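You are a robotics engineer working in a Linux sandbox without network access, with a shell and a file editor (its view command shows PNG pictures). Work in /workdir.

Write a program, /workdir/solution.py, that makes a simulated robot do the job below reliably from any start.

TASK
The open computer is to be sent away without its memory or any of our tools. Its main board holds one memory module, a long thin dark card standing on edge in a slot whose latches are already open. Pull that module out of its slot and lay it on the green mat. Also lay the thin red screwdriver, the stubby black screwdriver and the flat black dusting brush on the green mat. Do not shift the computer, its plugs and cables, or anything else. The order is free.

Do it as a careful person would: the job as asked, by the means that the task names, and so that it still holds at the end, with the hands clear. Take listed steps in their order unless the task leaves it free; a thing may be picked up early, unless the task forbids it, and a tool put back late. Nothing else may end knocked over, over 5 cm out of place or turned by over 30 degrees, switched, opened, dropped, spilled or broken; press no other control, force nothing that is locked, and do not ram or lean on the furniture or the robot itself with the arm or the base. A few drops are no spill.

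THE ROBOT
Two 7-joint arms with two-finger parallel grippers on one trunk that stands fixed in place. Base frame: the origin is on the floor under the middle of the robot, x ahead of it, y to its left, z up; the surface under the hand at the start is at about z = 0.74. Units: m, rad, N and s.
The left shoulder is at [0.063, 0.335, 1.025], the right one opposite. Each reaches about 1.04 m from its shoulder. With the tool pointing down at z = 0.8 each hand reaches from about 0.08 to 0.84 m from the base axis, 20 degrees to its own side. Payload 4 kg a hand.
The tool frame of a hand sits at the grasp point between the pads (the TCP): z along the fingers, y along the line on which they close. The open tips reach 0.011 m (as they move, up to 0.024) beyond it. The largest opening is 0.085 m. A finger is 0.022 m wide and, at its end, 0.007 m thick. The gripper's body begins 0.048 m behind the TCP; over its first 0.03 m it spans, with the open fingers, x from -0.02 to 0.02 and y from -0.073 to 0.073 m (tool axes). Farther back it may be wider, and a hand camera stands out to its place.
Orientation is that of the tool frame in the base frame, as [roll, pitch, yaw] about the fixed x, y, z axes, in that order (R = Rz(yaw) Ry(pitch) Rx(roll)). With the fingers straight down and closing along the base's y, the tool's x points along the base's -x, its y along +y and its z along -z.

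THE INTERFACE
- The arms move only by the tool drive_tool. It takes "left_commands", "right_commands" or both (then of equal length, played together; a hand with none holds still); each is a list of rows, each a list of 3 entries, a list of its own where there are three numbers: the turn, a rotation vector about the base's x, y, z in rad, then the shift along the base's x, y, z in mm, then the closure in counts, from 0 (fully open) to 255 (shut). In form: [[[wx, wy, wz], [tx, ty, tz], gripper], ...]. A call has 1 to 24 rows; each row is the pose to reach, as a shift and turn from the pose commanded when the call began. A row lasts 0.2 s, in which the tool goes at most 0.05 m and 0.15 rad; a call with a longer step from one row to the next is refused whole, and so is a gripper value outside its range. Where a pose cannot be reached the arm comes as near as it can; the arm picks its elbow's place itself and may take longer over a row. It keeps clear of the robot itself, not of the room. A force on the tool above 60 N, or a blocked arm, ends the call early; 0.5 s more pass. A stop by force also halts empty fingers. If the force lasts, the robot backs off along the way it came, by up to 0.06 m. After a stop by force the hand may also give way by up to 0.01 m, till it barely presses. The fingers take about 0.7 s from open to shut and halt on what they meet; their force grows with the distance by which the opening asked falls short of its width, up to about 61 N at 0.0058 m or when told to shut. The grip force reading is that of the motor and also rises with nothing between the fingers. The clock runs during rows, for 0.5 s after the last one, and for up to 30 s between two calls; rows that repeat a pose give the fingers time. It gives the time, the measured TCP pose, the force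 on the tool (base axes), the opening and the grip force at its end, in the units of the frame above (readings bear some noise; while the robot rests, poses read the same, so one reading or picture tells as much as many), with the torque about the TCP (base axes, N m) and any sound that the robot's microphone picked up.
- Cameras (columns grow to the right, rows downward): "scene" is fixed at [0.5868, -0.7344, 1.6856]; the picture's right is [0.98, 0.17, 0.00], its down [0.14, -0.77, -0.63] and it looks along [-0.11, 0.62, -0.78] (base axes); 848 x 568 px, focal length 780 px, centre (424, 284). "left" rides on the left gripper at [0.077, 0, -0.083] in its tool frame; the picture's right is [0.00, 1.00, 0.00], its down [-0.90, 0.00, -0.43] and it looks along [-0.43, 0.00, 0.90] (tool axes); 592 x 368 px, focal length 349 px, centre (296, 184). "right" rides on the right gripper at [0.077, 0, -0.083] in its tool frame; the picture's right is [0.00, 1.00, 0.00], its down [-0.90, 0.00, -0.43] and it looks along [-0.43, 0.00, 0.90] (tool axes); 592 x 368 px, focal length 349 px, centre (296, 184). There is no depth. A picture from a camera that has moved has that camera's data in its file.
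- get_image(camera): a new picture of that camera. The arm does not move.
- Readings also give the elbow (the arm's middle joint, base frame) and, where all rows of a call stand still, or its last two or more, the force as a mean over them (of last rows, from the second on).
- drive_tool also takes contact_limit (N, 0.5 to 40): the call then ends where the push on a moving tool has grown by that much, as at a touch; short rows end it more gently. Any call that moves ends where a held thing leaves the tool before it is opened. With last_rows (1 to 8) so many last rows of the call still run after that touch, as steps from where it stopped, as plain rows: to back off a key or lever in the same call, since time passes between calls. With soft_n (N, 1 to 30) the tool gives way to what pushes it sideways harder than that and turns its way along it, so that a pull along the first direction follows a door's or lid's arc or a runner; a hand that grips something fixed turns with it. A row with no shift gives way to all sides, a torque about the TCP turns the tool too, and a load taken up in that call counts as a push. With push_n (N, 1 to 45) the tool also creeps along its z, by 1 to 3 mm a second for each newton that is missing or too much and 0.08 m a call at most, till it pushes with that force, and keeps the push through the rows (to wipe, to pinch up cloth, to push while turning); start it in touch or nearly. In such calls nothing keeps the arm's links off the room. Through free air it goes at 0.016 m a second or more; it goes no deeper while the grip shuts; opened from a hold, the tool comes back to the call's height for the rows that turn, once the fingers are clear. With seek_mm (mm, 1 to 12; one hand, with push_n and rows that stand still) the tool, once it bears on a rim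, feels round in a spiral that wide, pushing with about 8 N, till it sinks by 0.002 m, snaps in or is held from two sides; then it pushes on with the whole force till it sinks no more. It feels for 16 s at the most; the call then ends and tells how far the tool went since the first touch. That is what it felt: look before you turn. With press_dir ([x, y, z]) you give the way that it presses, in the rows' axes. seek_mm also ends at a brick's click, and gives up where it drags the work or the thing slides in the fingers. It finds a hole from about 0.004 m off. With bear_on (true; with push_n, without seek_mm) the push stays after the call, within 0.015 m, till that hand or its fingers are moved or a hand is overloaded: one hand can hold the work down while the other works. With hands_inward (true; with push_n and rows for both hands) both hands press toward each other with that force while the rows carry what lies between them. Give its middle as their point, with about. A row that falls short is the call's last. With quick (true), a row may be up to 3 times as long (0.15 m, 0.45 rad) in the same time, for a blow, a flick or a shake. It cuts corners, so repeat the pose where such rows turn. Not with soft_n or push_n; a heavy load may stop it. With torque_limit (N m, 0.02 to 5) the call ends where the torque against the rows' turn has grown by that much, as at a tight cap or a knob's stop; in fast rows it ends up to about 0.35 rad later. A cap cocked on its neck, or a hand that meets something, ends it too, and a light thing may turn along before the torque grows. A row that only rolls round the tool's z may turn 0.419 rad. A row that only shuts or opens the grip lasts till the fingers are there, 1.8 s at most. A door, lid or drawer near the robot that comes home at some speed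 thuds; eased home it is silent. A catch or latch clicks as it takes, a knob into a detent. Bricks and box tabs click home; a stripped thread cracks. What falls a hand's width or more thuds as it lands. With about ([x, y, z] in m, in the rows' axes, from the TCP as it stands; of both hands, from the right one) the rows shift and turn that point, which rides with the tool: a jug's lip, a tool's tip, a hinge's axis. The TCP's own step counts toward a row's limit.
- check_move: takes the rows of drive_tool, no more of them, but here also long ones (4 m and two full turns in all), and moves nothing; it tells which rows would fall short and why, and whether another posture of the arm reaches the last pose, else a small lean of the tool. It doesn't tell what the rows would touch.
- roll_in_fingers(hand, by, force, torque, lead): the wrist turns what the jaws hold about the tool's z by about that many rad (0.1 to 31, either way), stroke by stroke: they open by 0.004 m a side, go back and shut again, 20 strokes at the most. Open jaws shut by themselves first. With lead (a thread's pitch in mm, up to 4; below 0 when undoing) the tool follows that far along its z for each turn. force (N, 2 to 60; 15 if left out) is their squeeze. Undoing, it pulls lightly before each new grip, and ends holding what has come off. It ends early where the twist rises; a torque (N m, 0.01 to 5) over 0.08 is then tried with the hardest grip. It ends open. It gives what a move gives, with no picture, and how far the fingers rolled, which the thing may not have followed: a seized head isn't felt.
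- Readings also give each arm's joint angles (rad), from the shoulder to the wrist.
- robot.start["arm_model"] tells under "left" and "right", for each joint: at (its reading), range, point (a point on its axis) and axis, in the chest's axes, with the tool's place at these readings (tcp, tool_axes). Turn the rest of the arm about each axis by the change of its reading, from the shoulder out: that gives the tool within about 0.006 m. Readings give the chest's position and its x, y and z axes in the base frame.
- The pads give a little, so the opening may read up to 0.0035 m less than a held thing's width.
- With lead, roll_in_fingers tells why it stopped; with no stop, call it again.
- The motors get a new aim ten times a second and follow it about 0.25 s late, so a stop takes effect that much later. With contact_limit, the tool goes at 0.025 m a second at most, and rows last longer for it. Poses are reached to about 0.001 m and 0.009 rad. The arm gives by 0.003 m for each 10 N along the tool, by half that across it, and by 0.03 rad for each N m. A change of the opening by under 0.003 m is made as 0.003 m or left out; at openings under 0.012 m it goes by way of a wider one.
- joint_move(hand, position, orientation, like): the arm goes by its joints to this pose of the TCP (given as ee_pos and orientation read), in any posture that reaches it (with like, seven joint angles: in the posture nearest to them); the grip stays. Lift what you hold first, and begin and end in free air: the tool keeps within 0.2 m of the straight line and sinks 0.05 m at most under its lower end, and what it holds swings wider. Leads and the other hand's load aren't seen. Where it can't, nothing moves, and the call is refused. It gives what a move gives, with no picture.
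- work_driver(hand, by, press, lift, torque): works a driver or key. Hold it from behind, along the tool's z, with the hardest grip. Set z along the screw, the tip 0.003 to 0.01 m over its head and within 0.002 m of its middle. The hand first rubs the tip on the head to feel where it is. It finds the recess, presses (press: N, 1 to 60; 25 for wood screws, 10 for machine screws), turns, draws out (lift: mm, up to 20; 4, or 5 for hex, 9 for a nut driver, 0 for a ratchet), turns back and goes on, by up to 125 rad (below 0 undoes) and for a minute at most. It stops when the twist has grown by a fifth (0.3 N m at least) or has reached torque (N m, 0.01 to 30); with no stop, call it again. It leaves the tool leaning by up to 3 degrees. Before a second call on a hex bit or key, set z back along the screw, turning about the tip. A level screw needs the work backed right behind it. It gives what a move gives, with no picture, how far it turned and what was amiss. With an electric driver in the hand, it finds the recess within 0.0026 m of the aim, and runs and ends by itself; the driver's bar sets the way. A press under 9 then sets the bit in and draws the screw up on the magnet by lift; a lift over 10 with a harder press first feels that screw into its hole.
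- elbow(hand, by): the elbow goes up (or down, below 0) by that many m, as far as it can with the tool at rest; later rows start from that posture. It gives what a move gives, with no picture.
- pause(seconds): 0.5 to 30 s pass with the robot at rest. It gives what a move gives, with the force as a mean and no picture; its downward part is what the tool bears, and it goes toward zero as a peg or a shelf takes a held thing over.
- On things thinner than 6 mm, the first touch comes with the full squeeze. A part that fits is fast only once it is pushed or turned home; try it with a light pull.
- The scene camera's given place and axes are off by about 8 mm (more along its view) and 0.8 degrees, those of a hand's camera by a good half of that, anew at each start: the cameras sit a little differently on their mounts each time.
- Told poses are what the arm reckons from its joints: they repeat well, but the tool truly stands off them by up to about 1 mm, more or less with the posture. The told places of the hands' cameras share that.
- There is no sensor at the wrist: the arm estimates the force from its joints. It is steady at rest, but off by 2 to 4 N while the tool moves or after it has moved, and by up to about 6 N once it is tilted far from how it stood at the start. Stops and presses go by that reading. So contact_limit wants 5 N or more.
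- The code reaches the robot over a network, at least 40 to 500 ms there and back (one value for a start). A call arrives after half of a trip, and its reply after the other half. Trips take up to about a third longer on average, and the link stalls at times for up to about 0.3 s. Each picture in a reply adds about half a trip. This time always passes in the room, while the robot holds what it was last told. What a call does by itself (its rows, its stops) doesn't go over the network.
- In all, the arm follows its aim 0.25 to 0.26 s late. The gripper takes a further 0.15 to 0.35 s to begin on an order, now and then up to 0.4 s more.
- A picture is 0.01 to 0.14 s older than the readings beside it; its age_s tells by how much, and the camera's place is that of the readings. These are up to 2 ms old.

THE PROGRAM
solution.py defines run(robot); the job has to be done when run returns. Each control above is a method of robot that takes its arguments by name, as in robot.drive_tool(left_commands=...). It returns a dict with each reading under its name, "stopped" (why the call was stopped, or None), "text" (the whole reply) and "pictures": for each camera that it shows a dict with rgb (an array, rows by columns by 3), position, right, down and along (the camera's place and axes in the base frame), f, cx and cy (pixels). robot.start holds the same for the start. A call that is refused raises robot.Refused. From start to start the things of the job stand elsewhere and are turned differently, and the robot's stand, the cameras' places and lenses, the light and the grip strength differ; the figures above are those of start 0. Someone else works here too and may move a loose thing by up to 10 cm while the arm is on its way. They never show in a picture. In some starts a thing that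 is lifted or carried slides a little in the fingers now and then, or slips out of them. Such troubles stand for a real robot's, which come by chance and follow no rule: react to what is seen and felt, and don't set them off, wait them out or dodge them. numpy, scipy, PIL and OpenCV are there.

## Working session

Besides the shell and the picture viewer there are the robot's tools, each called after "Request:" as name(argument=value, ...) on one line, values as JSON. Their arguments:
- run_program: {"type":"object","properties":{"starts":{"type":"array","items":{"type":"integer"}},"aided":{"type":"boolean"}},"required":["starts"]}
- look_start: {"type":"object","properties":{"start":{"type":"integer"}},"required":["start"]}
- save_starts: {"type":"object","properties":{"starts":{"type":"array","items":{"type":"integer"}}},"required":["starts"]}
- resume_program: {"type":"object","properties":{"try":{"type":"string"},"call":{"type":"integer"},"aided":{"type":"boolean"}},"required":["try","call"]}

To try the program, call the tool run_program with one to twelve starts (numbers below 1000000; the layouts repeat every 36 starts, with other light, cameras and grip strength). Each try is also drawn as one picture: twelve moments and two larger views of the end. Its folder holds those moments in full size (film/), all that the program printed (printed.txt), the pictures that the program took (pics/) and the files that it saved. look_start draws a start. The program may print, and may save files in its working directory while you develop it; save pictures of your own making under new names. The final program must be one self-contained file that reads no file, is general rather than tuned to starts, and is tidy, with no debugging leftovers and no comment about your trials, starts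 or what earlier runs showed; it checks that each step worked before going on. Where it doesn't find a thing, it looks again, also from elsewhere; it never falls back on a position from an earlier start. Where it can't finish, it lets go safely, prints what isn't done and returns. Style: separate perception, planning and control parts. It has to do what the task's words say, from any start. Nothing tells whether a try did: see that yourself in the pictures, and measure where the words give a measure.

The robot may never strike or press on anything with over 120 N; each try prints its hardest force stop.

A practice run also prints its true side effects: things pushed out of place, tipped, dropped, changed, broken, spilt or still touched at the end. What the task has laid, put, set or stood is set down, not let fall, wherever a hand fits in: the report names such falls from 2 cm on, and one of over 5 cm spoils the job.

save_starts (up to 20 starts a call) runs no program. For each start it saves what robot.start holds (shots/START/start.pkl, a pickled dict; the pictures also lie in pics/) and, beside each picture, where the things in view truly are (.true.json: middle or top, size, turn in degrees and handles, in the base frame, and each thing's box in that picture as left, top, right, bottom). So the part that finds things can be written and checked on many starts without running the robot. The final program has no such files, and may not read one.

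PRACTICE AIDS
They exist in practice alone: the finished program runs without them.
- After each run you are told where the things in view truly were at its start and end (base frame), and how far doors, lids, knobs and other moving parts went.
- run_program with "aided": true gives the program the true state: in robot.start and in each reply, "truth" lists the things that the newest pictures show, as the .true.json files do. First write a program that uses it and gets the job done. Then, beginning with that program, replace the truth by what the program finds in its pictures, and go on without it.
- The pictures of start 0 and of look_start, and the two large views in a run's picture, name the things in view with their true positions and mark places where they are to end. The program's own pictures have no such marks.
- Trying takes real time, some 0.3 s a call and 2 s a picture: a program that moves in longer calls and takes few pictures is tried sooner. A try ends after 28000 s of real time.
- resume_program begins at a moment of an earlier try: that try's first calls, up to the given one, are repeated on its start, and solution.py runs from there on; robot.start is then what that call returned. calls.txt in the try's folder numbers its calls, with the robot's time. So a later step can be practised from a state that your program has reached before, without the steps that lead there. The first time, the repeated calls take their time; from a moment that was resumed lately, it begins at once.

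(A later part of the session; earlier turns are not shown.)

```bash
cd /workdir; ls -R runs/002_start0 | head -80; cut -c1-900 runs/002_start0/printed.txt | head -90; head -5 runs/002_start0/calls.txt | cut -c1-300
cat > dev/show.py <<'E'
import pickle,sys,cv2,numpy as np
P=pickle.load(open(sys.argv[1],'rb')); out=sys.argv[2]; cols=int(sys.argv[3]); g=float(sys.argv[4]); k=float(sys.argv[5]); S=[int(a) for a in sys.argv[6:]] or range(len(P))
ims=[]
for s in S:
    im=(255*(P[s]['rgb'][:,:,::-1]/255.)**g).astype(np.uint8).copy(); im=cv2.resize(im,(int(592*k),int(368*k)),interpolation=cv2.INTER_CUBIC)
    cv2.putText(im,str(s),(5,20),0,0.7,(0,255,255),2); ims.append(im)
while len(ims)%cols: ims.append(ims[0]*0)
cv2.imwrite(out,np.vstack([np.hstack(ims[i:i+cols]) for i in range(0,len(ims),cols)]))
E
python3 dev/show.py runs/002_start0/right.pkl dev/a.png 3 0.7 1 0 1 2 3 4 5 6 7 8 9 10 11 12 13 14
```

```text
runs/002_start0:
calls.txt
film
film.png
left.pkl
pics
printed.txt
right.pkl
solution.py

runs/002_start0/film:
00_0s.png
01_6s.png
02_12s.png
03_17s.png
04_22s.png
05_28s.png
06_34s.png
07_40s.png
08_45s.png
09_51s.png
10_57s.png
11_58s.png

runs/002_start0/pics:
000_left.json
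000_left.png
000_right.json
000_right.png
000_scene.json
000_scene.png
002_left.json
002_left.png
005_right.json
005_right.png
007_right.json
007_right.png
010_right.json
010_right.png
012_right.json
012_right.png
015_right.json
015_right.png
017_right.json
017_right.png
020_right.json
020_right.png
022_right.json
022_right.png
024_right.json
024_right.png
027_right.json
027_right.png
029_right.json
029_right.png
031_right.json
031_right.png
034_right.json
034_right.png
036_right.json
036_right.png
039_right.json
039_right.png
042_right.json
042_right.png
044_right.json
044_right.png
047_right.json
047_right.png
049_right.json
049_right.png
052_right.json
052_right.png
054_right.json
054_right.png
056_right.json
056_right.png
059_right.json
059_right.png
<class 'list'> ['Refused', '__class__', '__copy__', '__deepcopy__', '__delattr__', '__dict__', '__dir__', '__doc__', '__eq__', '__firstlineno__', '__format__', '__ge__', '__getattr__', '__getattribute__', '__getstate__', '__gt__', '__hash__', '__init__', '__init_subclass__', '__le__', '__lt__', '__module__', '__ne__', '__new__', '__reduce__', '__reduce_ex__', '__repr__', '__setattr__', '__sizeof__', '__static_attributes__', '__str__', '__subclasshook__', '__weakref__', '_answer', '_n', 'start']
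 t 2.9 [0.4509, 0.2493, 1.1192] [3.142, 0.002, -3.141] F [-1.3, 0.1, 0.0] T [-0.09, -0.39, -0.2] op 0.0851 0.2 q [0.058, 0.209, -0.185, 1.391, 0.038, 1.543, 2.902] el [0.1471, 0.331, 1.437] None []
time: 2.9
left_ee_pos: [0.4509, 0.2493, 1.1192]
left_orientation: [3.142, 0.002, -3.141]
left_ft_force: [-1.3, 0.1, 0.0]
left_wrist_torque: [-0.09, -0.39, -0.2]
left_opening: 0.0851
left_gripper_force: 0.2
left_joint angles: [0.058, 0.209, -0.185, 1.391, 0.038, 1.543, 2.902]
left_elbow: [0.1471, 0.331, 1.437]
right_ee_pos: [0.3685, -0.2748, 1.1972]
right_orientation: [-3.14, 0.0, -3.142]
right_ft_force: [0.4, 0.5, 0.3]
right_wrist_torque: [-0.11, 0.08, -0.01]
right_opening: 0.0851
right_gripper_force: 0.1
right_joint angles: [1.822, -0.199, 1.379, 1.391, 0.199, 1.785, 2.737]
right_elbow: [0.0889, -0.4021, 1.439]
left joints allow a turn about the tool's z of: [0.175, -6.109]
chest position: [-0.0, 0.0, 1.0248]
chest axes: [[1.0, 0.0, 0.0], [0.0, 1.0, 0.0], [0.0, 0.0, 1.0]]
dict_keys(['stopped', 'text', 'time', 'left_ee_pos', 'left_orientation', 'left_ft_force', 'left_wrist_torque', 'left_opening', 'left_gripper_force', 'left_joint angles', 'left_elbow', 'right_ee_pos', 'right_orientation', 'right_ft_force', 'right_wrist_torque', 'right_opening', 'right_gripper_force', 'right_joint angles', 'right_elbow', "left joints allow a turn about the tool's z of", 'chest position', 'chest axes', 'truth', 'pictures'])
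 t 6.0 [0.4607, -0.2649, 1.1206] [-3.138, -0.262, -3.138] F [-0.7, -0.4, 0.7] T [0.09, -0.15, 0.06] op 0.0851 0.0 q [2.641, -0.648, 1.874, 1.147, 0.473, 1.955, 2.527] el [0.285, -0.438, 1.3641] None []
 t 8.5 [0.5413, -0.2033, 1.1002] [3.14, -0.264, 2.356] F [-1.6, -1.1, -0.2] T [0.12, -0.19, -0.05] op 0.0851 0.1 q [2.819, -0.712, 2.129, 0.955, 0.339, 1.805, 1.854] el [0.322, -0.4011, 1.3469] None []
 t 11.8 [0.5112, -0.2631, 1.099] [3.138, -0.258, 1.567] F [0.3, 0.3, 0.2] T [0.05, 0.13, 0.02] op 0.0851 0.0 q [2.491, -0.431, 2.222, 1.344, 0.089, 1.466, 1.349] el [0.2059, -0.4209, 1.4089] None []
 t 14.4 [0.5413, -0.3136, 1.1001] [3.142, -0.264, 0.787] F [-1.0, -0.5, -1.6] T [0.11, -0.1, 0.02] op 0.0851 0.1 q [2.489, -0.321, 2.424, 1.415, 0.028, 1.288, 0.764] el [0.1721, -0.395, 1.425] None []
 t 16.9 [0.5408, -0.2653, 1.1] [3.14, -0.265, -0.003] F [0.7, -1.6, 0.6] T [0.27, 0.03, 0.06] op 0.0851 0.1 q [2.765, -0.25, 2.506, 1.482, 0.223, 1.204, -0.281] el [0.1601, -0.351, 1.4331] None []
 t 19.6 [0.5114, -0.2637, 1.0799] [-3.135, -0.26, -0.789] F [1.2, -0.5, 0.9] T [0.15, 0.1, -0.05] op 0.0851 0.0 q [2.747, -0.323, 2.255, 1.52, 0.506, 1.347, -1.34] el [0.185, -0.365, 1.4251] None []
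 t 22.3 [0.5104, -0.2641, 1.0798] [3.137, -0.258, -1.562] F [0.5, 1.0, 1.1] T [-0.09, -0.02, 0.03] op 0.0851 0.1 q [2.887, -0.496, 2.262, 1.309, 0.59, 1.653, -2.149] el [0.254, -0.364, 1.3971] None []
 t 24.4 [0.511, -0.2636, 0.9603] [3.14, -0.002, -1.576] F [-0.4, -0.3, 1.0] T [0.15, -0.05, 0.06] op 0.0851 0.1 q [2.656, -0.565, 2.22, 1.623, 0.476, 1.196, -2.117] el [0.2632, -0.42, 1.3832] None []
 t 26.6 [0.5111, -0.2641, 0.87] [-3.142, 0.0, -1.567] F [-0.2, -0.8, 1.1] T [0.2, -0.11, -0.03] op 0.0851 0.1 q [2.702, -0.688, 2.297, 1.761, 0.611, 0.976, -2.217] el [0.305, -0.4279, 1.3532] None []
 t 28.1 [0.5405, -0.2641, 0.8701] [3.14, 0.002, -1.567] F [-1.5, -0.3, 0.7] T [0.04, -0.27, 0.07] op 0.0851 0.1 q [2.73, -0.744, 2.306, 1.653, 0.621, 1.033, -2.19] el [0.324, -0.428, 1.338] None []
 t 29.9 [0.481, -0.264, 0.8699] [-3.139, 0.0, -1.576] F [0.7, -0.2, 0.7] T [0.24, 0.11, 0.01] op 0.0851 0.0 q [2.684, -0.628, 2.299, 1.866, 0.59, 0.913, -2.243] el [0.285, -0.423, 1.368] None []
 t 31.7 [0.4453, -0.2838, 0.8702] [-3.14, -0.002, -1.567] F [1.3, 1.0, 0.5] T [0.01, 0.15, -0.01] op 0.0851 0.0 q [2.59, -0.564, 2.264, 1.988, 0.579, 0.855, -2.215] el [0.2558, -0.4319, 1.383] None []
 t 33.6 [0.445, -0.2834, 0.9904] [-3.141, -0.003, -1.576] F [0.7, -0.8, -0.5] T [0.13, 0.01, -0.06] op 0.0851 0.0 q [2.443, -0.382, 2.096, 1.785, 0.36, 1.183, -2.032] el [0.1859, -0.4161, 1.4169] None []
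 t 36.0 [0.4109, -0.1148, 0.9891] [3.136, 0.0, -1.569] F [0.1, -1.5, 0.5] T [0.35, -0.14, -0.07] op 0.0851 0.2 q [2.936, -0.445, 2.129, 1.712, 0.396, 1.213, -2.477] el [0.2351, -0.3511, 1.407] None []
 t 39.5 [0.6814, -0.314, 0.9898] [-3.138, 0.0, -1.569] F [-0.3, -0.5, -0.3] T [0.12, -0.14, 0.04] op 0.0851 0.1 q [2.847, -0.918, 2.276, 0.822, 0.651, 1.604, -1.866] el [0.3819, -0.411, 1.2841] None []
taken dict_keys(['stopped', 'text', 'taken', 'truth', 'pictures'])
{'stopped': None, 'text': 'right hand would fall short: row 1, 2 (row 1: joint 1 at its end (1 is at the shoulder); short by 0.154 m and 0.0 rad; no clear posture reaches the last pose from here)', 'right hand would fall short': 'row 1, 2 (row 1: joint 1 at its end (1 is at the shoulder); short by 0.154 m and 0.0 rad; no clear posture reaches the last pose from here)', 'truth': [{'name': 'four gigabyte memory module', 'centre': [0.511, -0.264, 0.773], 'size': [0.003, 0.133, 0.03], 'yaw': 0.0, 'tilt': 0, 'foot_top_z': [0.758, 0.788]}, {'name': 'green antistatic mat', 'top': [0.71, 0.17, 0.742], 'size': [0.26, 0.24], 'yaw': 0.0}, {'name': 'small red screwdriver', 'centre': [0.445, -0.258, 0.807], 'size': [0.012, 0.095, 0.011], 'yaw': 0.0, 'tilt': 0, 'foot_top_z': [0.802, 0.813]}, {'name': 'dusting brush', 'centre': [0.686, -0.318, 0.909], 'size': [0.155, 0.032, 0.008], 'yaw': 68.0, 'tilt':
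 t 42.0 [0.681, -0.314, 0.99] [-3.138, 0.0, -1.569] F [-0.1, -0.6, -0.1] T [0.13, -0.11, 0.05] op 0.0685 0.1 q [2.845, -0.916, 2.276, 0.826, 0.651, 1.602, -1.868] el [0.381, -0.4111, 1.2849] None []
 t 44.4 [0.681, -0.3139, 0.99] [-3.138, 0.0, -1.569] F [-0.3, -0.5, -0.1] T [0.12, -0.11, 0.04] op 0.0525 0.1 q [2.845, -0.916, 2.276, 0.826, 0.651, 1.602, -1.868] el [0.381, -0.4111, 1.2849] None []
 t 46.6 [0.681, -0.314, 0.99] [-3.138, 0.0, -1.569] F [-0.3, -0.5, -0.2] T [0.13, -0.13, 0.02] op 0.0352 0.0 q [2.845, -0.916, 2.276, 0.826, 0.651, 1.602, -1.868] el [0.381, -0.4111, 1.2849] None []
 t 48.7 [0.681, -0.314, 0.99] [-3.138, 0.0, -1.569] F [-0.2, -0.5, -0.2] T [0.11, -0.11, 0.05] op 0.0179 0.1 q [2.845, -0.916, 2.276, 0.826, 0.651, 1.602, -1.868] el [0.381, -0.4111, 1.2849] None []
 t 50.9 [0.681, -0.314, 0.99] [-3.138, 0.0, -1.569] F [-0.2, -0.5, -0.1] T [0.11, -0.12, 0.05] op 0.0131 0.0 q [2.845, -0.916, 2.276, 0.826, 0.651, 1.602, -1.868] el [0.381, -0.4111, 1.2849] None []
 t 52.6 [0.681, -0.314, 0.99] [-3.138, 0.0, -1.569] F [-0.2, -0.5, -0.1] T [0.12, -0.1, 0.04] op 0.0099 0.1 q [2.845, -0.916, 2.276, 0.826, 0.651, 1.602, -1.868] el [0.381, -0.4111, 1.2849] None []
 t 54.9 [0.681, -0.314, 0.99] [-3.138, 0.0, -1.569] F [-0.3, -0.5, -0.2] T [0.12, -0.13, 0.06] op 0.0061 0.1 q [2.845, -0.916, 2.276, 0.826, 0.651, 1.602, -1.868] el [0.381, -0.4111, 1.2849] None []
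 t 57.0 [0.681, -0.3139, 0.99] [-3.138, 0.0, -1.569] F [-0.2, -0.6, -0.2] T [0.13, -0.1, 0.05] op 0.0 46.5 q [2.845, -0.916, 2.276, 0.826, 0.651, 1.602, -1.868] el [0.381, -0.4111, 1.2849] None []
1 2.9 s drive_tool
2 3.2 s get_image
3 6.0 s drive_tool
4 6.3 s get_image
5 8.5 s drive_tool
```

View /workdir/dev/a.png

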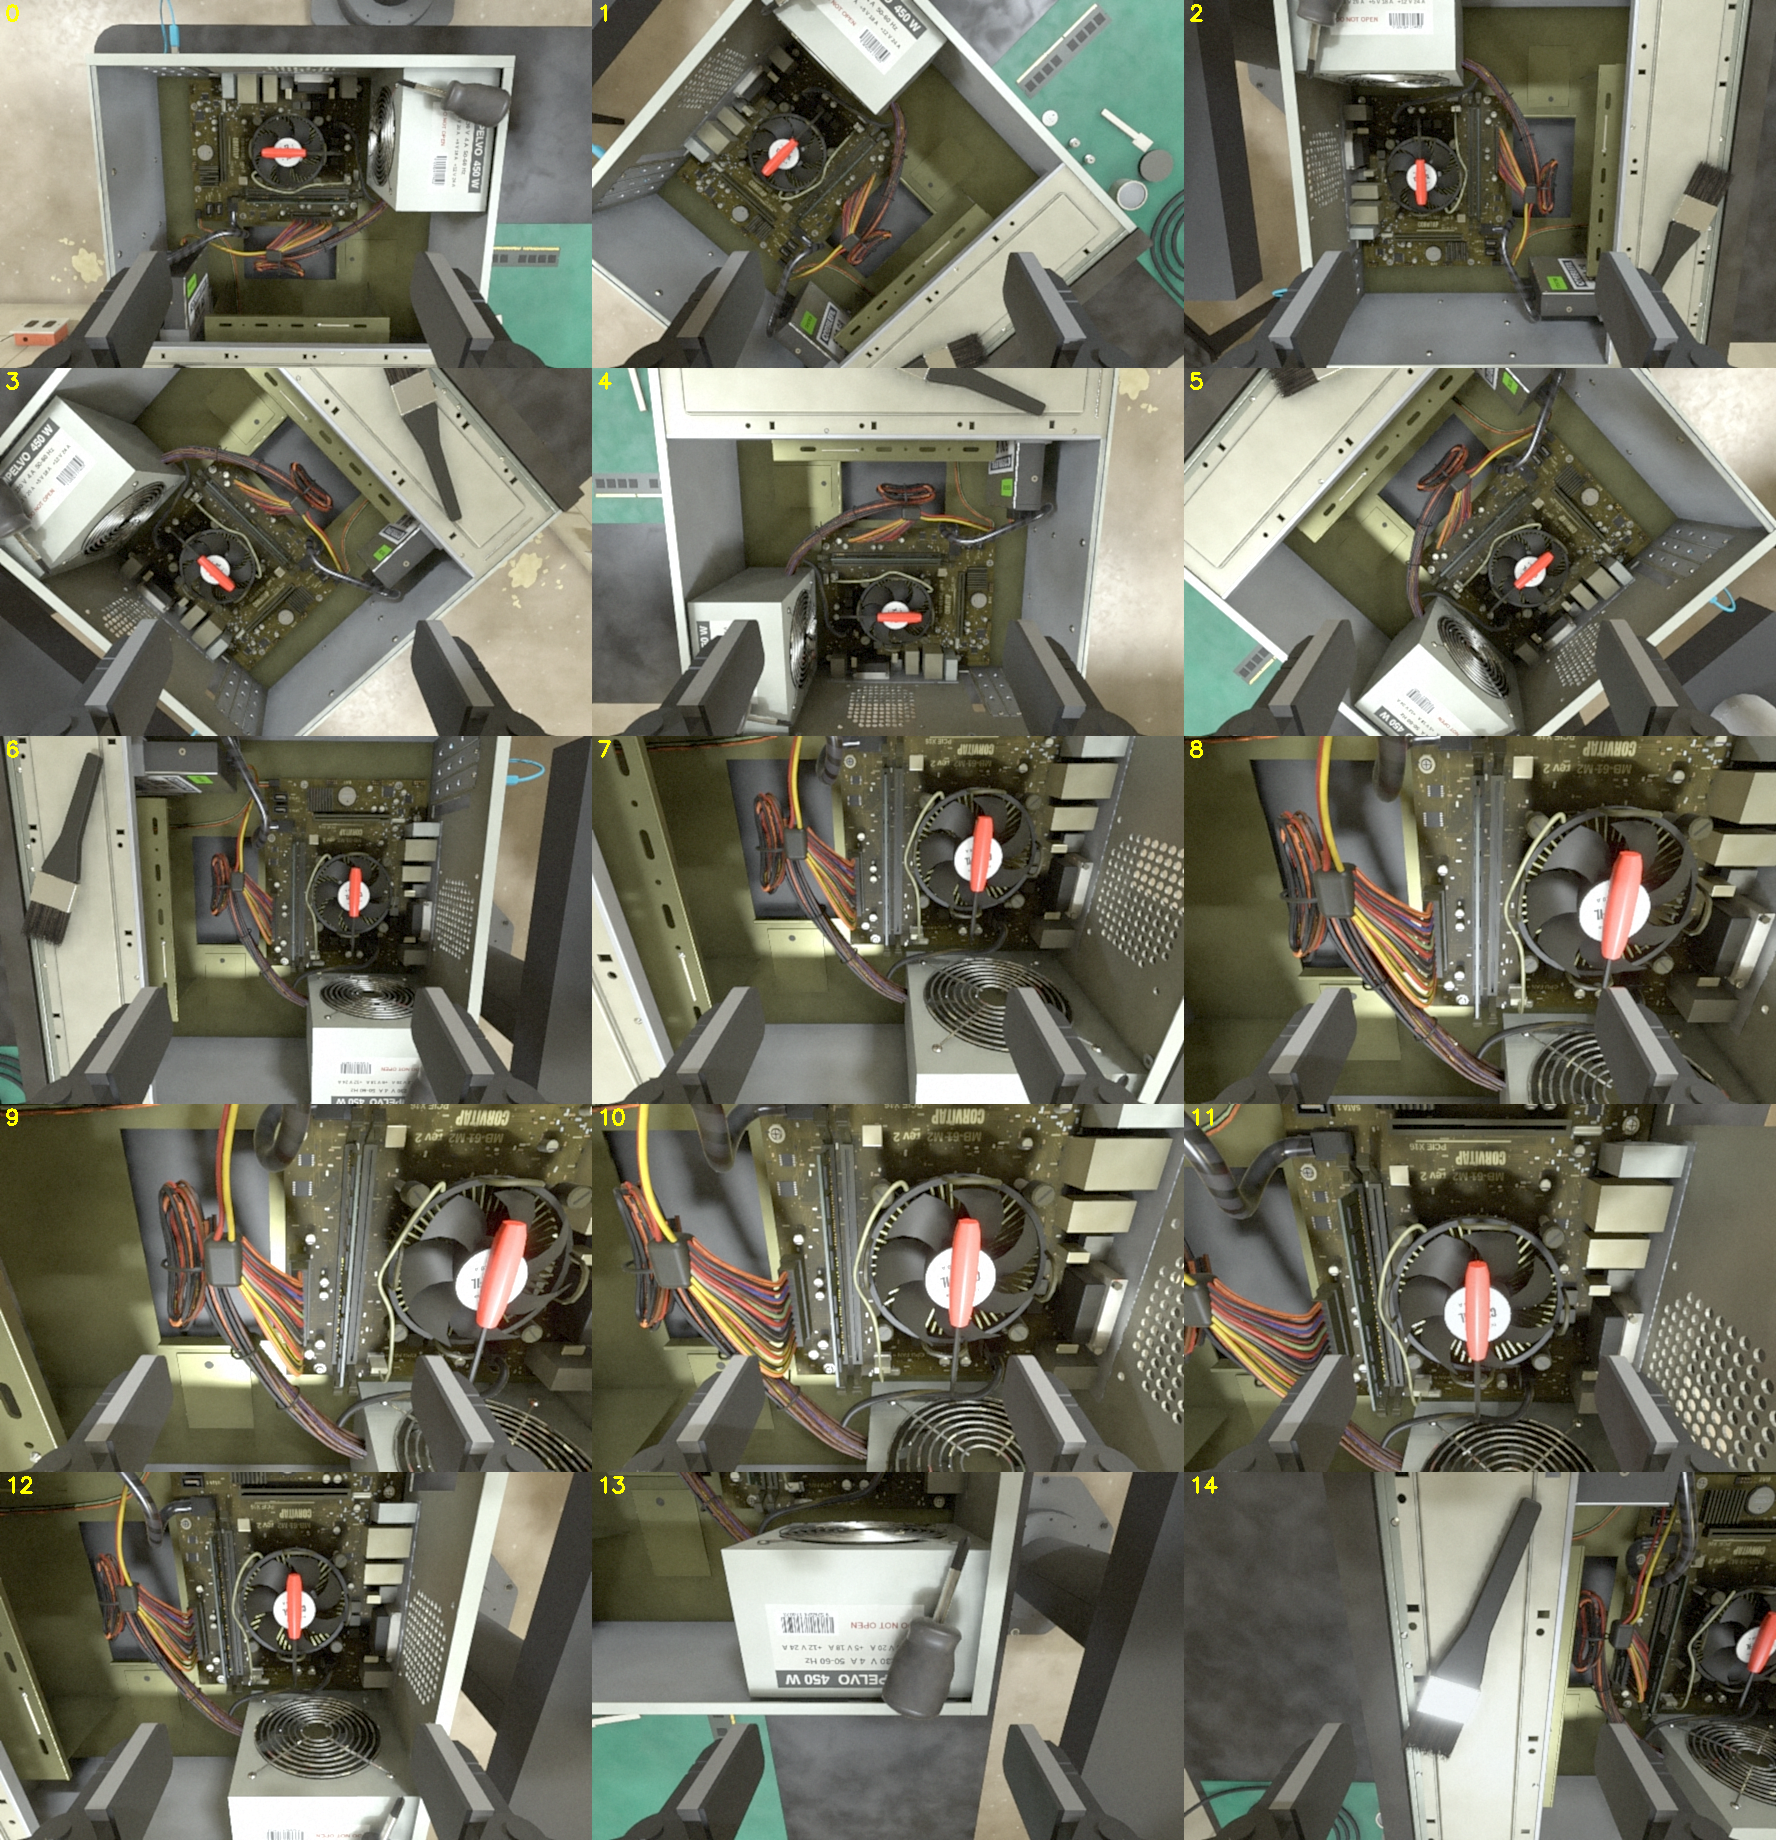

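```bash
cd /workdir; python3 - <<'E'
import pickle,cv2,numpy as np
P=pickle.load(open('runs/002_start0/right.pkl','rb'))
ims=[]
for i,x in [(8,296),(9,350),(10,245),(11,185)]:
    im=(255*(P[i]['rgb'][:310,x-60:x+60,::-1]/255.)**0.7).astype(np.uint8)
    ims.append(cv2.resize(im,None,fx=3.6,fy=3.6,interpolation=cv2.INTER_CUBIC))
cv2.imwrite('dev/a.png',np.hstack(ims))
names={}
for p in P:
    for t in p['truth']: names[t['name']]=t
for n,t in names.items(): print({k:v for k,v in t.items() if k!='box'})
for p in P[:12]:
    R=p['R'];print(np.round(R.T@(p['position']-p['tcp']),4),np.round(R.T@p['along'],4),np.round(R.T@p['right'],4),p['age_s'])
E
python3 dev/show.py runs/002_start0/right.pkl dev/b.png 3 0.7 1 15 16 17 18 20 22
```

```text
{'name': 'four gigabyte memory module', 'centre': [0.511, -0.264, 0.773], 'size': [0.003, 0.133, 0.03], 'yaw': 0.0, 'tilt': 0, 'foot_top_z': [0.758, 0.788]}
{'name': 'green antistatic mat', 'top': [0.71, 0.17, 0.742], 'size': [0.26, 0.24], 'yaw': 0.0}
{'name': 'small red screwdriver', 'centre': [0.445, -0.258, 0.807], 'size': [0.012, 0.095, 0.011], 'yaw': 0.0, 'tilt': 0, 'foot_top_z': [0.802, 0.813]}
{'name': 'dusting brush', 'centre': [0.686, -0.318, 0.909], 'size': [0.155, 0.032, 0.008], 'yaw': 68.0, 'tilt': 5, 'foot_top_z': [0.903, 0.915]}
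{'name': 'stubby screwdriver', 'centre': [0.385, -0.129, 0.911], 'size': [0.095, 0.036, 0.033], 'yaw': -105.0, 'tilt': 0, 'foot_top_z': [0.895, 0.928], 'handles': [[0.392, -0.104, 0.911]]}
{'name': 'wrist strap clip', 'centre': [0.332, -0.385, 0.86], 'size': [0.007, 0.007, 0.032], 'yaw': -180.0, 'tilt': 90, 'foot_top_z': [0.857, 0.863]}
{'name': 'power supply fan', 'centre': [0.425, -0.152, 0.822], 'moves': 'turns', 'axis': [0.0, 1.0, 0.0], 'pivot': [0.425, -0.15, 0.822], 'now': -0.0, 'shut_open': [0.0, 360.0]}
{'name': 'yellow and orange power wires', 'centre': [0.545, -0.242, 0.81], 'corners': [[0.537, -0.221, 0.797], [0.537, -0.221, 0.797], [0.563, -0.281, 0.823], [0.563, -0.281, 0.823]], 'top_z': 0.823}
{'name': 'yellow and red power wires', 'centre': [0.544, -0.249, 0.808], 'corners': [[0.537, -0.229, 0.776], [0.536, -0.229, 0.798], [0.563, -0.285, 0.822], [0.563, -0.285, 0.822]], 'top_z': 0.822}
{'name': 'yellow and black power wires', 'centre': [0.545, -0.245, 0.808], 'corners': [[0.537, -0.225, 0.796], [0.537, -0.225, 0.796], [0.563, -0.281, 0.818], [0.563, -0.281, 0.818]], 'top_z': 0.819}
{'name': 'grey and black power wires', 'centre': [0.544, -0.256, 0.807], 'corners': [[0.537, -0.238, 0.776], [0.536, -0.238, 0.796], [0.563, -0.288, 0.821], [0.563, -0.288, 0.821]], 'top_z': 0.821}
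{'name': 'black and brown power wires', 'centre': [0.544, -0.252, 0.806], 'corners': [[0.537, -0.234, 0.776], [0.536, -0.234, 0.796], [0.563, -0.285, 0.818], [0.563, -0.285, 0.818]], 'top_z': 0.818}
{'name': 'red power wires', 'centre': [0.544, -0.263, 0.806], 'corners': [[0.537, -0.246, 0.776], [0.536, -0.247, 0.796], [0.562, -0.292, 0.82], [0.562, -0.292, 0.82]], 'top_z': 0.82}
{'name': 'purple and black power wires', 'centre': [0.544, -0.259, 0.805], 'corners': [[0.537, -0.242, 0.776], [0.536, -0.242, 0.796], [0.563, -0.288, 0.817], [0.563, -0.288, 0.817]], 'top_z': 0.817}
{'name': 'red and black power wires', 'centre': [0.545, -0.27, 0.804], 'corners': [[0.537, -0.255, 0.783], [0.536, -0.256, 0.797], [0.562, -0.295, 0.819], [0.562, -0.295, 0.819]], 'top_z': 0.82}
{'name': 'black and green power wires', 'centre': [0.545, -0.265, 0.803], 'corners': [[0.537, -0.25, 0.776], [0.536, -0.251, 0.797], [0.562, -0.292, 0.816], [0.562, -0.292, 0.816]], 'top_z': 0.817}
{'name': 'orange power wires', 'centre': [0.545, -0.279, 0.801], 'corners': [[0.537, -0.267, 0.783], [0.537, -0.267, 0.791], [0.562, -0.299, 0.814], [0.562, -0.299, 0.814]], 'top_z': 0.815}
{'name': 'fan lead', 'centre': [0.486, -0.258, 0.793], 'corners': [[0.484, -0.195, 0.776], [0.472, -0.318, 0.792], [0.478, -0.317, 0.799], [0.484, -0.195, 0.776]], 'top_z': 0.802}
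{'name': 'yellow disk power wires', 'centre': [0.557, -0.358, 0.821], 'corners': [[0.565, -0.301, 0.822], [0.552, -0.405, 0.808], [0.562, -0.408, 0.808], [0.565, -0.301, 0.822]], 'top_z': 0.831}
{'name': 'red disk power wires', 'centre': [0.56, -0.358, 0.816], 'corners': [[0.571, -0.301, 0.822], [0.552, -0.404, 0.798], [0.562, -0.408, 0.798], [0.571, -0.301, 0.822]], 'top_z': 0.827}
{'name': 'wrapped sata cable', 'centre': [0.554, -0.374, 0.816], 'corners': [[0.552, -0.33, 0.793], [0.53, -0.351, 0.761], [0.574, -0.433, 0.83], [0.577, -0.433, 0.837]], 'top_z': 0.847}
{'name': 'data plug at the disk', 'centre': [0.571, -0.409, 0.826], 'size': [0.014, 0.009, 0.016], 'yaw': -176.0, 'tilt': 90, 'foot_top_z': [0.819, 0.833]}
{'name': 'orange and blue power wires', 'centre': [0.545, -0.272, 0.802], 'corners': [[0.537, -0.259, 0.783], [0.537, -0.259, 0.79], [0.562, -0.296, 0.815], [0.562, -0.296, 0.815]], 'top_z': 0.816}
{'name': 'cooler fan', 'centre': [0.445, -0.275, 0.794], 'moves': 'turns', 'axis': [0.0, 0.0, 1.0], 'pivot': [0.445, -0.275, 0.786], 'now': -0.0, 'shut_open': [0.0, 360.0]}
{'name': 'upper front twist pin of the cooler', 'centre': [0.482, -0.238, 0.785], 'handles': [[0.482, -0.238, 0.787]], 'moves': 'turns', 'axis': [0.0, 0.0, 1.0], 'pivot': [0.482, -0.238, 0.763], 'now': -0.0, 'shut_open': [0.0, 90.0]}
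{'name': 'processor cooler', 'centre': [0.445, -0.275, 0.78], 'size': [0.096, 0.096, 0.047], 'yaw': 0.0, 'tilt': 0, 'foot_top_z': [0.757, 0.804]}
{'name': 'lower front twist pin of the cooler', 'centre': [0.482, -0.312, 0.785], 'handles': [[0.482, -0.312, 0.787]], 'moves': 'turns', 'axis': [0.0, 0.0, 1.0], 'pivot': [0.482, -0.312, 0.763], 'now': 0.0, 'shut_open': [0.0, 90.0]}
{'name': 'lower rear twist pin of the cooler', 'centre': [0.408, -0.312, 0.785], 'handles': [[0.408, -0.312, 0.787]], 'moves': 'turns', 'axis': [0.0, 0.0, 1.0], 'pivot': [0.408, -0.312, 0.763], 'now': 0.0, 'shut_open': [0.0, 90.0]}
{'name': 'upper rear twist pin of the cooler', 'centre': [0.408, -0.238, 0.785], 'handles': [[0.408, -0.238, 0.787]], 'moves': 'turns', 'axis': [0.0, 0.0, 1.0], 'pivot': [0.408, -0.238, 0.763], 'now': 0.0, 'shut_open': [0.0, 90.0]}
{'name': 'processor load plate and lever', 'centre': [0.453, -0.27, 0.761], 'handles': [[0.473, -0.305, 0.761]], 'moves': 'turns', 'axis': [-1.0, 0.0, 0.0], 'pivot': [0.445, -0.249, 0.761], 'now': -0.0, 'shut_open': [0.0, 100.0]}
{'name': 'processor power lead', 'centre': [0.456, -0.187, 0.784], 'corners': [[0.51, -0.162, 0.785], [0.412, -0.209, 0.776], [0.412, -0.21, 0.784], [0.51, -0.162, 0.785]], 'top_z': 0.792}
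{'name': 'processor power plug', 'centre': [0.412, -0.209, 0.767], 'size': [0.009, 0.009, 0.019], 'yaw': 0.0, 'tilt': 0, 'foot_top_z': [0.758, 0.777]}
{'name': 'fan plug', 'centre': [0.484, -0.196, 0.766], 'size': [0.01, 0.004, 0.012], 'yaw': 0.0, 'tilt': 0, 'foot_top_z': [0.759, 0.772]}
{'name': 'upper latch of the inner memory slot', 'centre': [0.501, -0.186, 0.768], 'handles': [[0.501, -0.181, 0.775]], 'moves': 'turns', 'axis': [-1.0, 0.0, 0.0], 'pivot': [0.501, -0.193, 0.759], 'now': 28.0, 'shut_open': [0.0, 28.0]}
{'name': 'upper latch of the outer memory slot', 'centre': [0.511, -0.186, 0.768], 'handles': [[0.511, -0.181, 0.775]], 'moves': 'turns', 'axis': [-1.0, 0.0, 0.0], 'pivot': [0.511, -0.193, 0.759], 'now': 28.0, 'shut_open': [0.0, 28.0]}
{'name': 'computer', 'centre': [0.549, -0.263, 0.823], 'size': [0.398, 0.38, 0.167], 'yaw': 0.0, 'tilt': 0, 'foot_top_z': [0.74, 0.907]}
{'name': 'fitted hard disk', 'centre': [0.65, -0.399, 0.818], 'size': [0.102, 0.026, 0.147], 'yaw': 179.0, 'tilt': 90, 'foot_top_z': [0.767, 0.869]}
[ 0.0764 -0.0017 -0.0822] [-4.299e-01  9.000e-04  9.030e-01] [ 1.e-03  1.e+00 -5.e-04] 0.046
[ 0.0762 -0.0017 -0.0823] [-0.4301 -0.0023  0.9028] [-7.3e-03  1.0e+00 -9.0e-04] 0.034
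[ 0.0766 -0.0016 -0.0822] [-4.309e-01 -6.000e-04  9.024e-01] [0.0011 1.     0.0013] 0.037
[ 0.076  -0.0012 -0.0827] [-4.314e-01 -7.000e-04  9.021e-01] [-2.e-04  1.e+00  7.e-04] 0.039
[ 0.077  -0.002  -0.0823] [-4.316e-01  3.000e-04  9.020e-01] [0.0031 1.     0.0012] 0.024
[ 0.0765 -0.0021 -0.0826] [-0.4318  0.0028  0.902 ] [ 0.0039  1.     -0.0012] 0.029
[ 0.0767 -0.0016 -0.0826] [-0.4299  0.0022  0.9028] [ 0.0017  1.0001 -0.0016] 0.044
[ 0.0768 -0.0014 -0.0825] [-4.314e-01  7.000e-04  9.022e-01] [ 0.e+00  1.e+00 -7.e-04] 0.023
[ 0.0764 -0.0014 -0.0824] [-4.307e-01 -1.000e-04  9.026e-01] [4.e-04 1.e+00 2.e-04] 0.019
[ 0.0765 -0.0014 -0.0824] [-4.291e-01 -2.000e-04  9.034e-01] [4.e-04 1.e+00 5.e-04] 0.019
[ 0.0768 -0.0018 -0.0824] [-0.4305  0.0027  0.9027] [ 6.0e-04  1.0e+00 -2.7e-03] 0.019
[ 0.0767 -0.0017 -0.0821] [-0.4303  0.0024  0.9026] [-6.0e-04  1.0e+00 -2.9e-03] 0.028
```

View /workdir/dev/a.png

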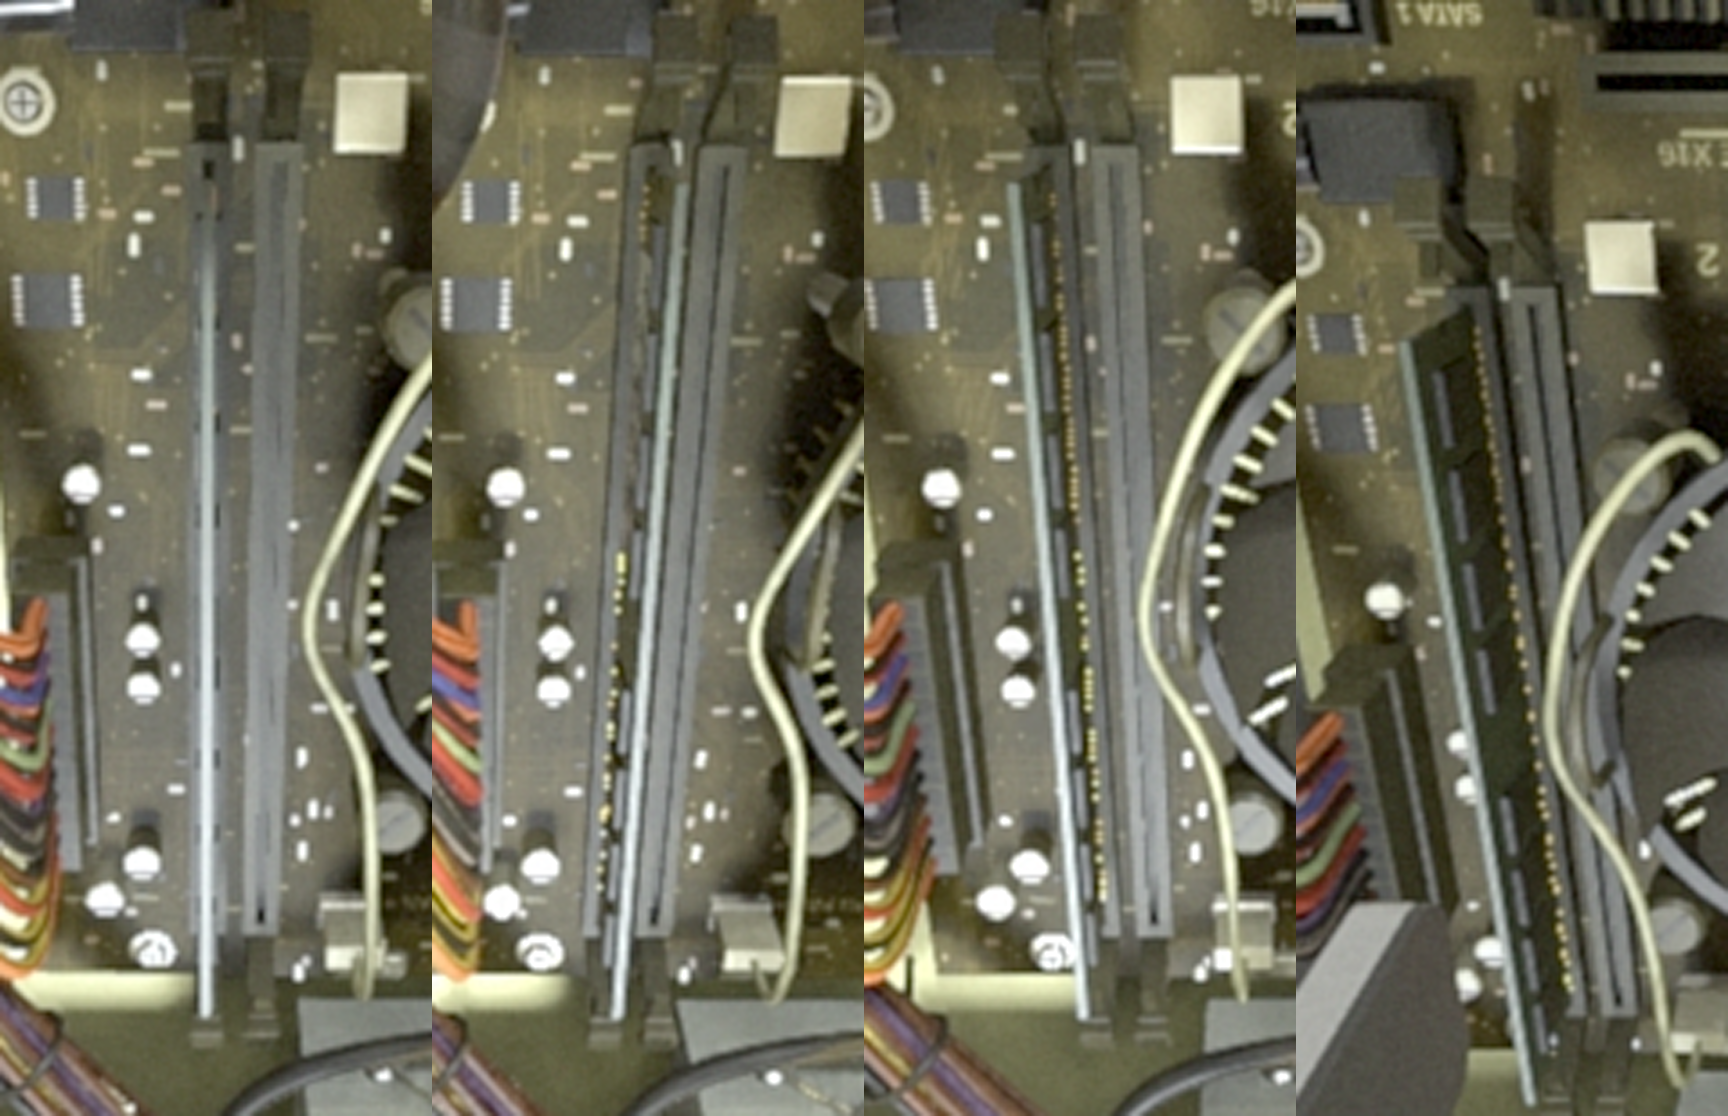

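View /workdir/dev/b.png

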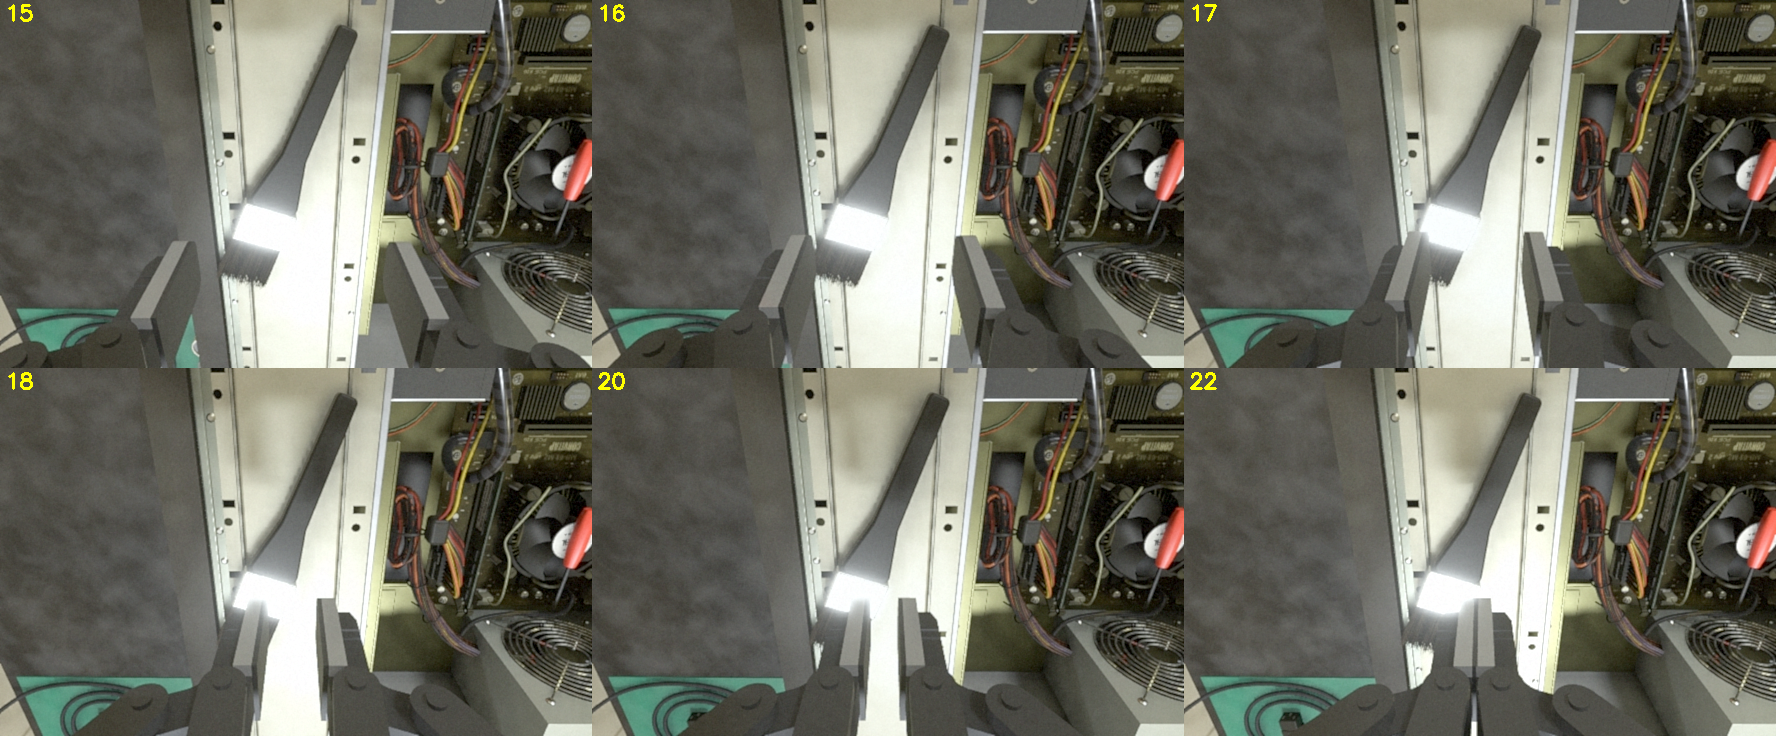

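```bash
cd /workdir; cat > dev/ba.py <<'E'
import pickle,cv2,numpy as np,time,sys,itertools
from scipy.spatial.transform import Rotation as Ro
from scipy.optimize import least_squares
P=pickle.load(open(sys.argv[1],'rb'))[:15]
sift=cv2.SIFT_create(1500,contrastThreshold=0.02,enable_precise_upscale=True)
F=[]
t=time.time()
for p in P:
    g=cv2.cvtColor(p['rgb'],cv2.COLOR_RGB2GRAY); g=(255*(g/255.)**0.6).astype(np.uint8)
    m=np.full(g.shape,255,np.uint8); m[230:,:200]=0; m[230:,392:]=0
    k,d=sift.detectAndCompute(g,m); F.append((np.array([x.pt for x in k]),d))
print([len(f[0]) for f in F],time.time()-t)
C=np.array([p['position'] for p in P]); Rm=np.array([Ro.from_matrix(np.c_[p['right'],p['down'],p['along']]).as_matrix() for p in P])
bf=cv2.BFMatcher()
def matches(idx):
    I=[];J=[];U=[];V=[]
    for i,j in itertools.combinations(idx,2):
        for a,b in bf.knnMatch(F[i][1],F[j][1],k=2):
            if a.distance<0.7*b.distance: I.append(i);J.append(j);U.append(F[i][0][a.queryIdx]);V.append(F[j][0][a.trainIdx])
    return map(np.array,(I,J,U,V))
def rays(x,I,U):
    n=(U+0.5-[296,184])/(349.3*(1+x[6])); r2=(n**2).sum(1,keepdims=True); n=n*(1+x[7]*r2)
    d=np.c_[n,np.ones(len(n))]@Ro.from_rotvec(x[3:6]).as_matrix().T
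    d=np.einsum('nij,nj->ni',Rm[I],d); return C[I]+Rm[I]@x[:3],d/np.linalg.norm(d,axis=1,keepdims=True)
def res(x,I,J,U,V):
    a,u=rays(x,I,U); b,v=rays(x,J,V); t=b-a
    return 349*np.einsum('ni,ni->n',t,np.cross(u,v))/np.sqrt((np.cross(t,u)**2).sum(1)+(np.cross(t,v)**2).sum(1))
for idx in [range(15),range(7),[0,2,4,6],[0,1,2,3],[3,4,5,6],[0,2,4,6,7,8,9,10]]:
  I,J,U,V=matches(idx)
  for n in (6,8):
    x=np.zeros(8); ok=np.abs(res(x,I,J,U,V))<20
    for sc in (3,1,0.4):
        r=least_squares(lambda y:res(np.r_[y,np.zeros(8-n)],I[ok],J[ok],U[ok],V[ok]),x[:n],loss='cauchy',f_scale=sc,x_scale=0.01); x[:n]=r.x
        e=res(x,I,J,U,V); ok=np.abs(e)<4*sc
    sd=np.sqrt(np.diag(np.linalg.inv(r.jac.T@r.jac)))*0.35
    print(list(idx),len(I),ok.sum(),np.median(np.abs(e[ok])).round(3),(x*1000).round(1),(sd*1000).round(2))
E
python3 dev/ba.py runs/002_start0/right.pkl
```

```text
[1137, 1216, 1142, 1231, 1229, 1175, 1221, 1278, 1243, 1119, 1211, 1110, 1347, 761, 953] 1.468127965927124
[0, 1, 2, 3, 4, 5, 6, 7, 8, 9, 10, 11, 12, 13, 14] 4571 3025 0.185 [ 3.6 -1.6 -4.4  1.1 -3.6 -3.2  0.   0. ] [0.08 0.14 0.26 0.25 0.2  0.22]
[0, 1, 2, 3, 4, 5, 6, 7, 8, 9, 10, 11, 12, 13, 14] 4571 3026 0.186 [ 3.5 -1.5 -5.   1.4 -3.5 -3.3  1.4 -0.8] [0.08 0.15 0.37 0.28 0.2  0.24 0.71 0.81]
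[0, 1, 2, 3, 4, 5, 6] 2005 1510 0.178 [ 2.9 -3.8  7.4  1.2 -1.9 -5.3  0.   0. ] [0.15 1.16 6.02 0.51 0.34 0.64]
[0, 1, 2, 3, 4, 5, 6] 2005 1511 0.172 [ 3.2 -3.8  4.2  1.7 -2.7 -5.4  9.6 -7.3] [0.17 1.19 6.26 0.58 0.39 0.64 3.14 1.87]
[0, 2, 4, 6] 407 275 0.201 [  3.4   6.1 -42.4   1.   -3.   -0.9   0.    0. ] [ 0.45  7.34 35.79  2.09  0.98  5.04]Traceback (most recent call last):
  File "/workdir/dev/ba.py", line 35, in <module>
    sd=np.sqrt(np.diag(np.linalg.inv(r.jac.T@r.jac)))*0.35
                       ~~~~~~~~~~~~~^^^^^^^^^^^^^^^
    ainv = _umath_linalg.inv(a, signature=signature)
    raise LinAlgError("Singular matrix")
numpy.linalg.LinAlgError: Singular matrix
```

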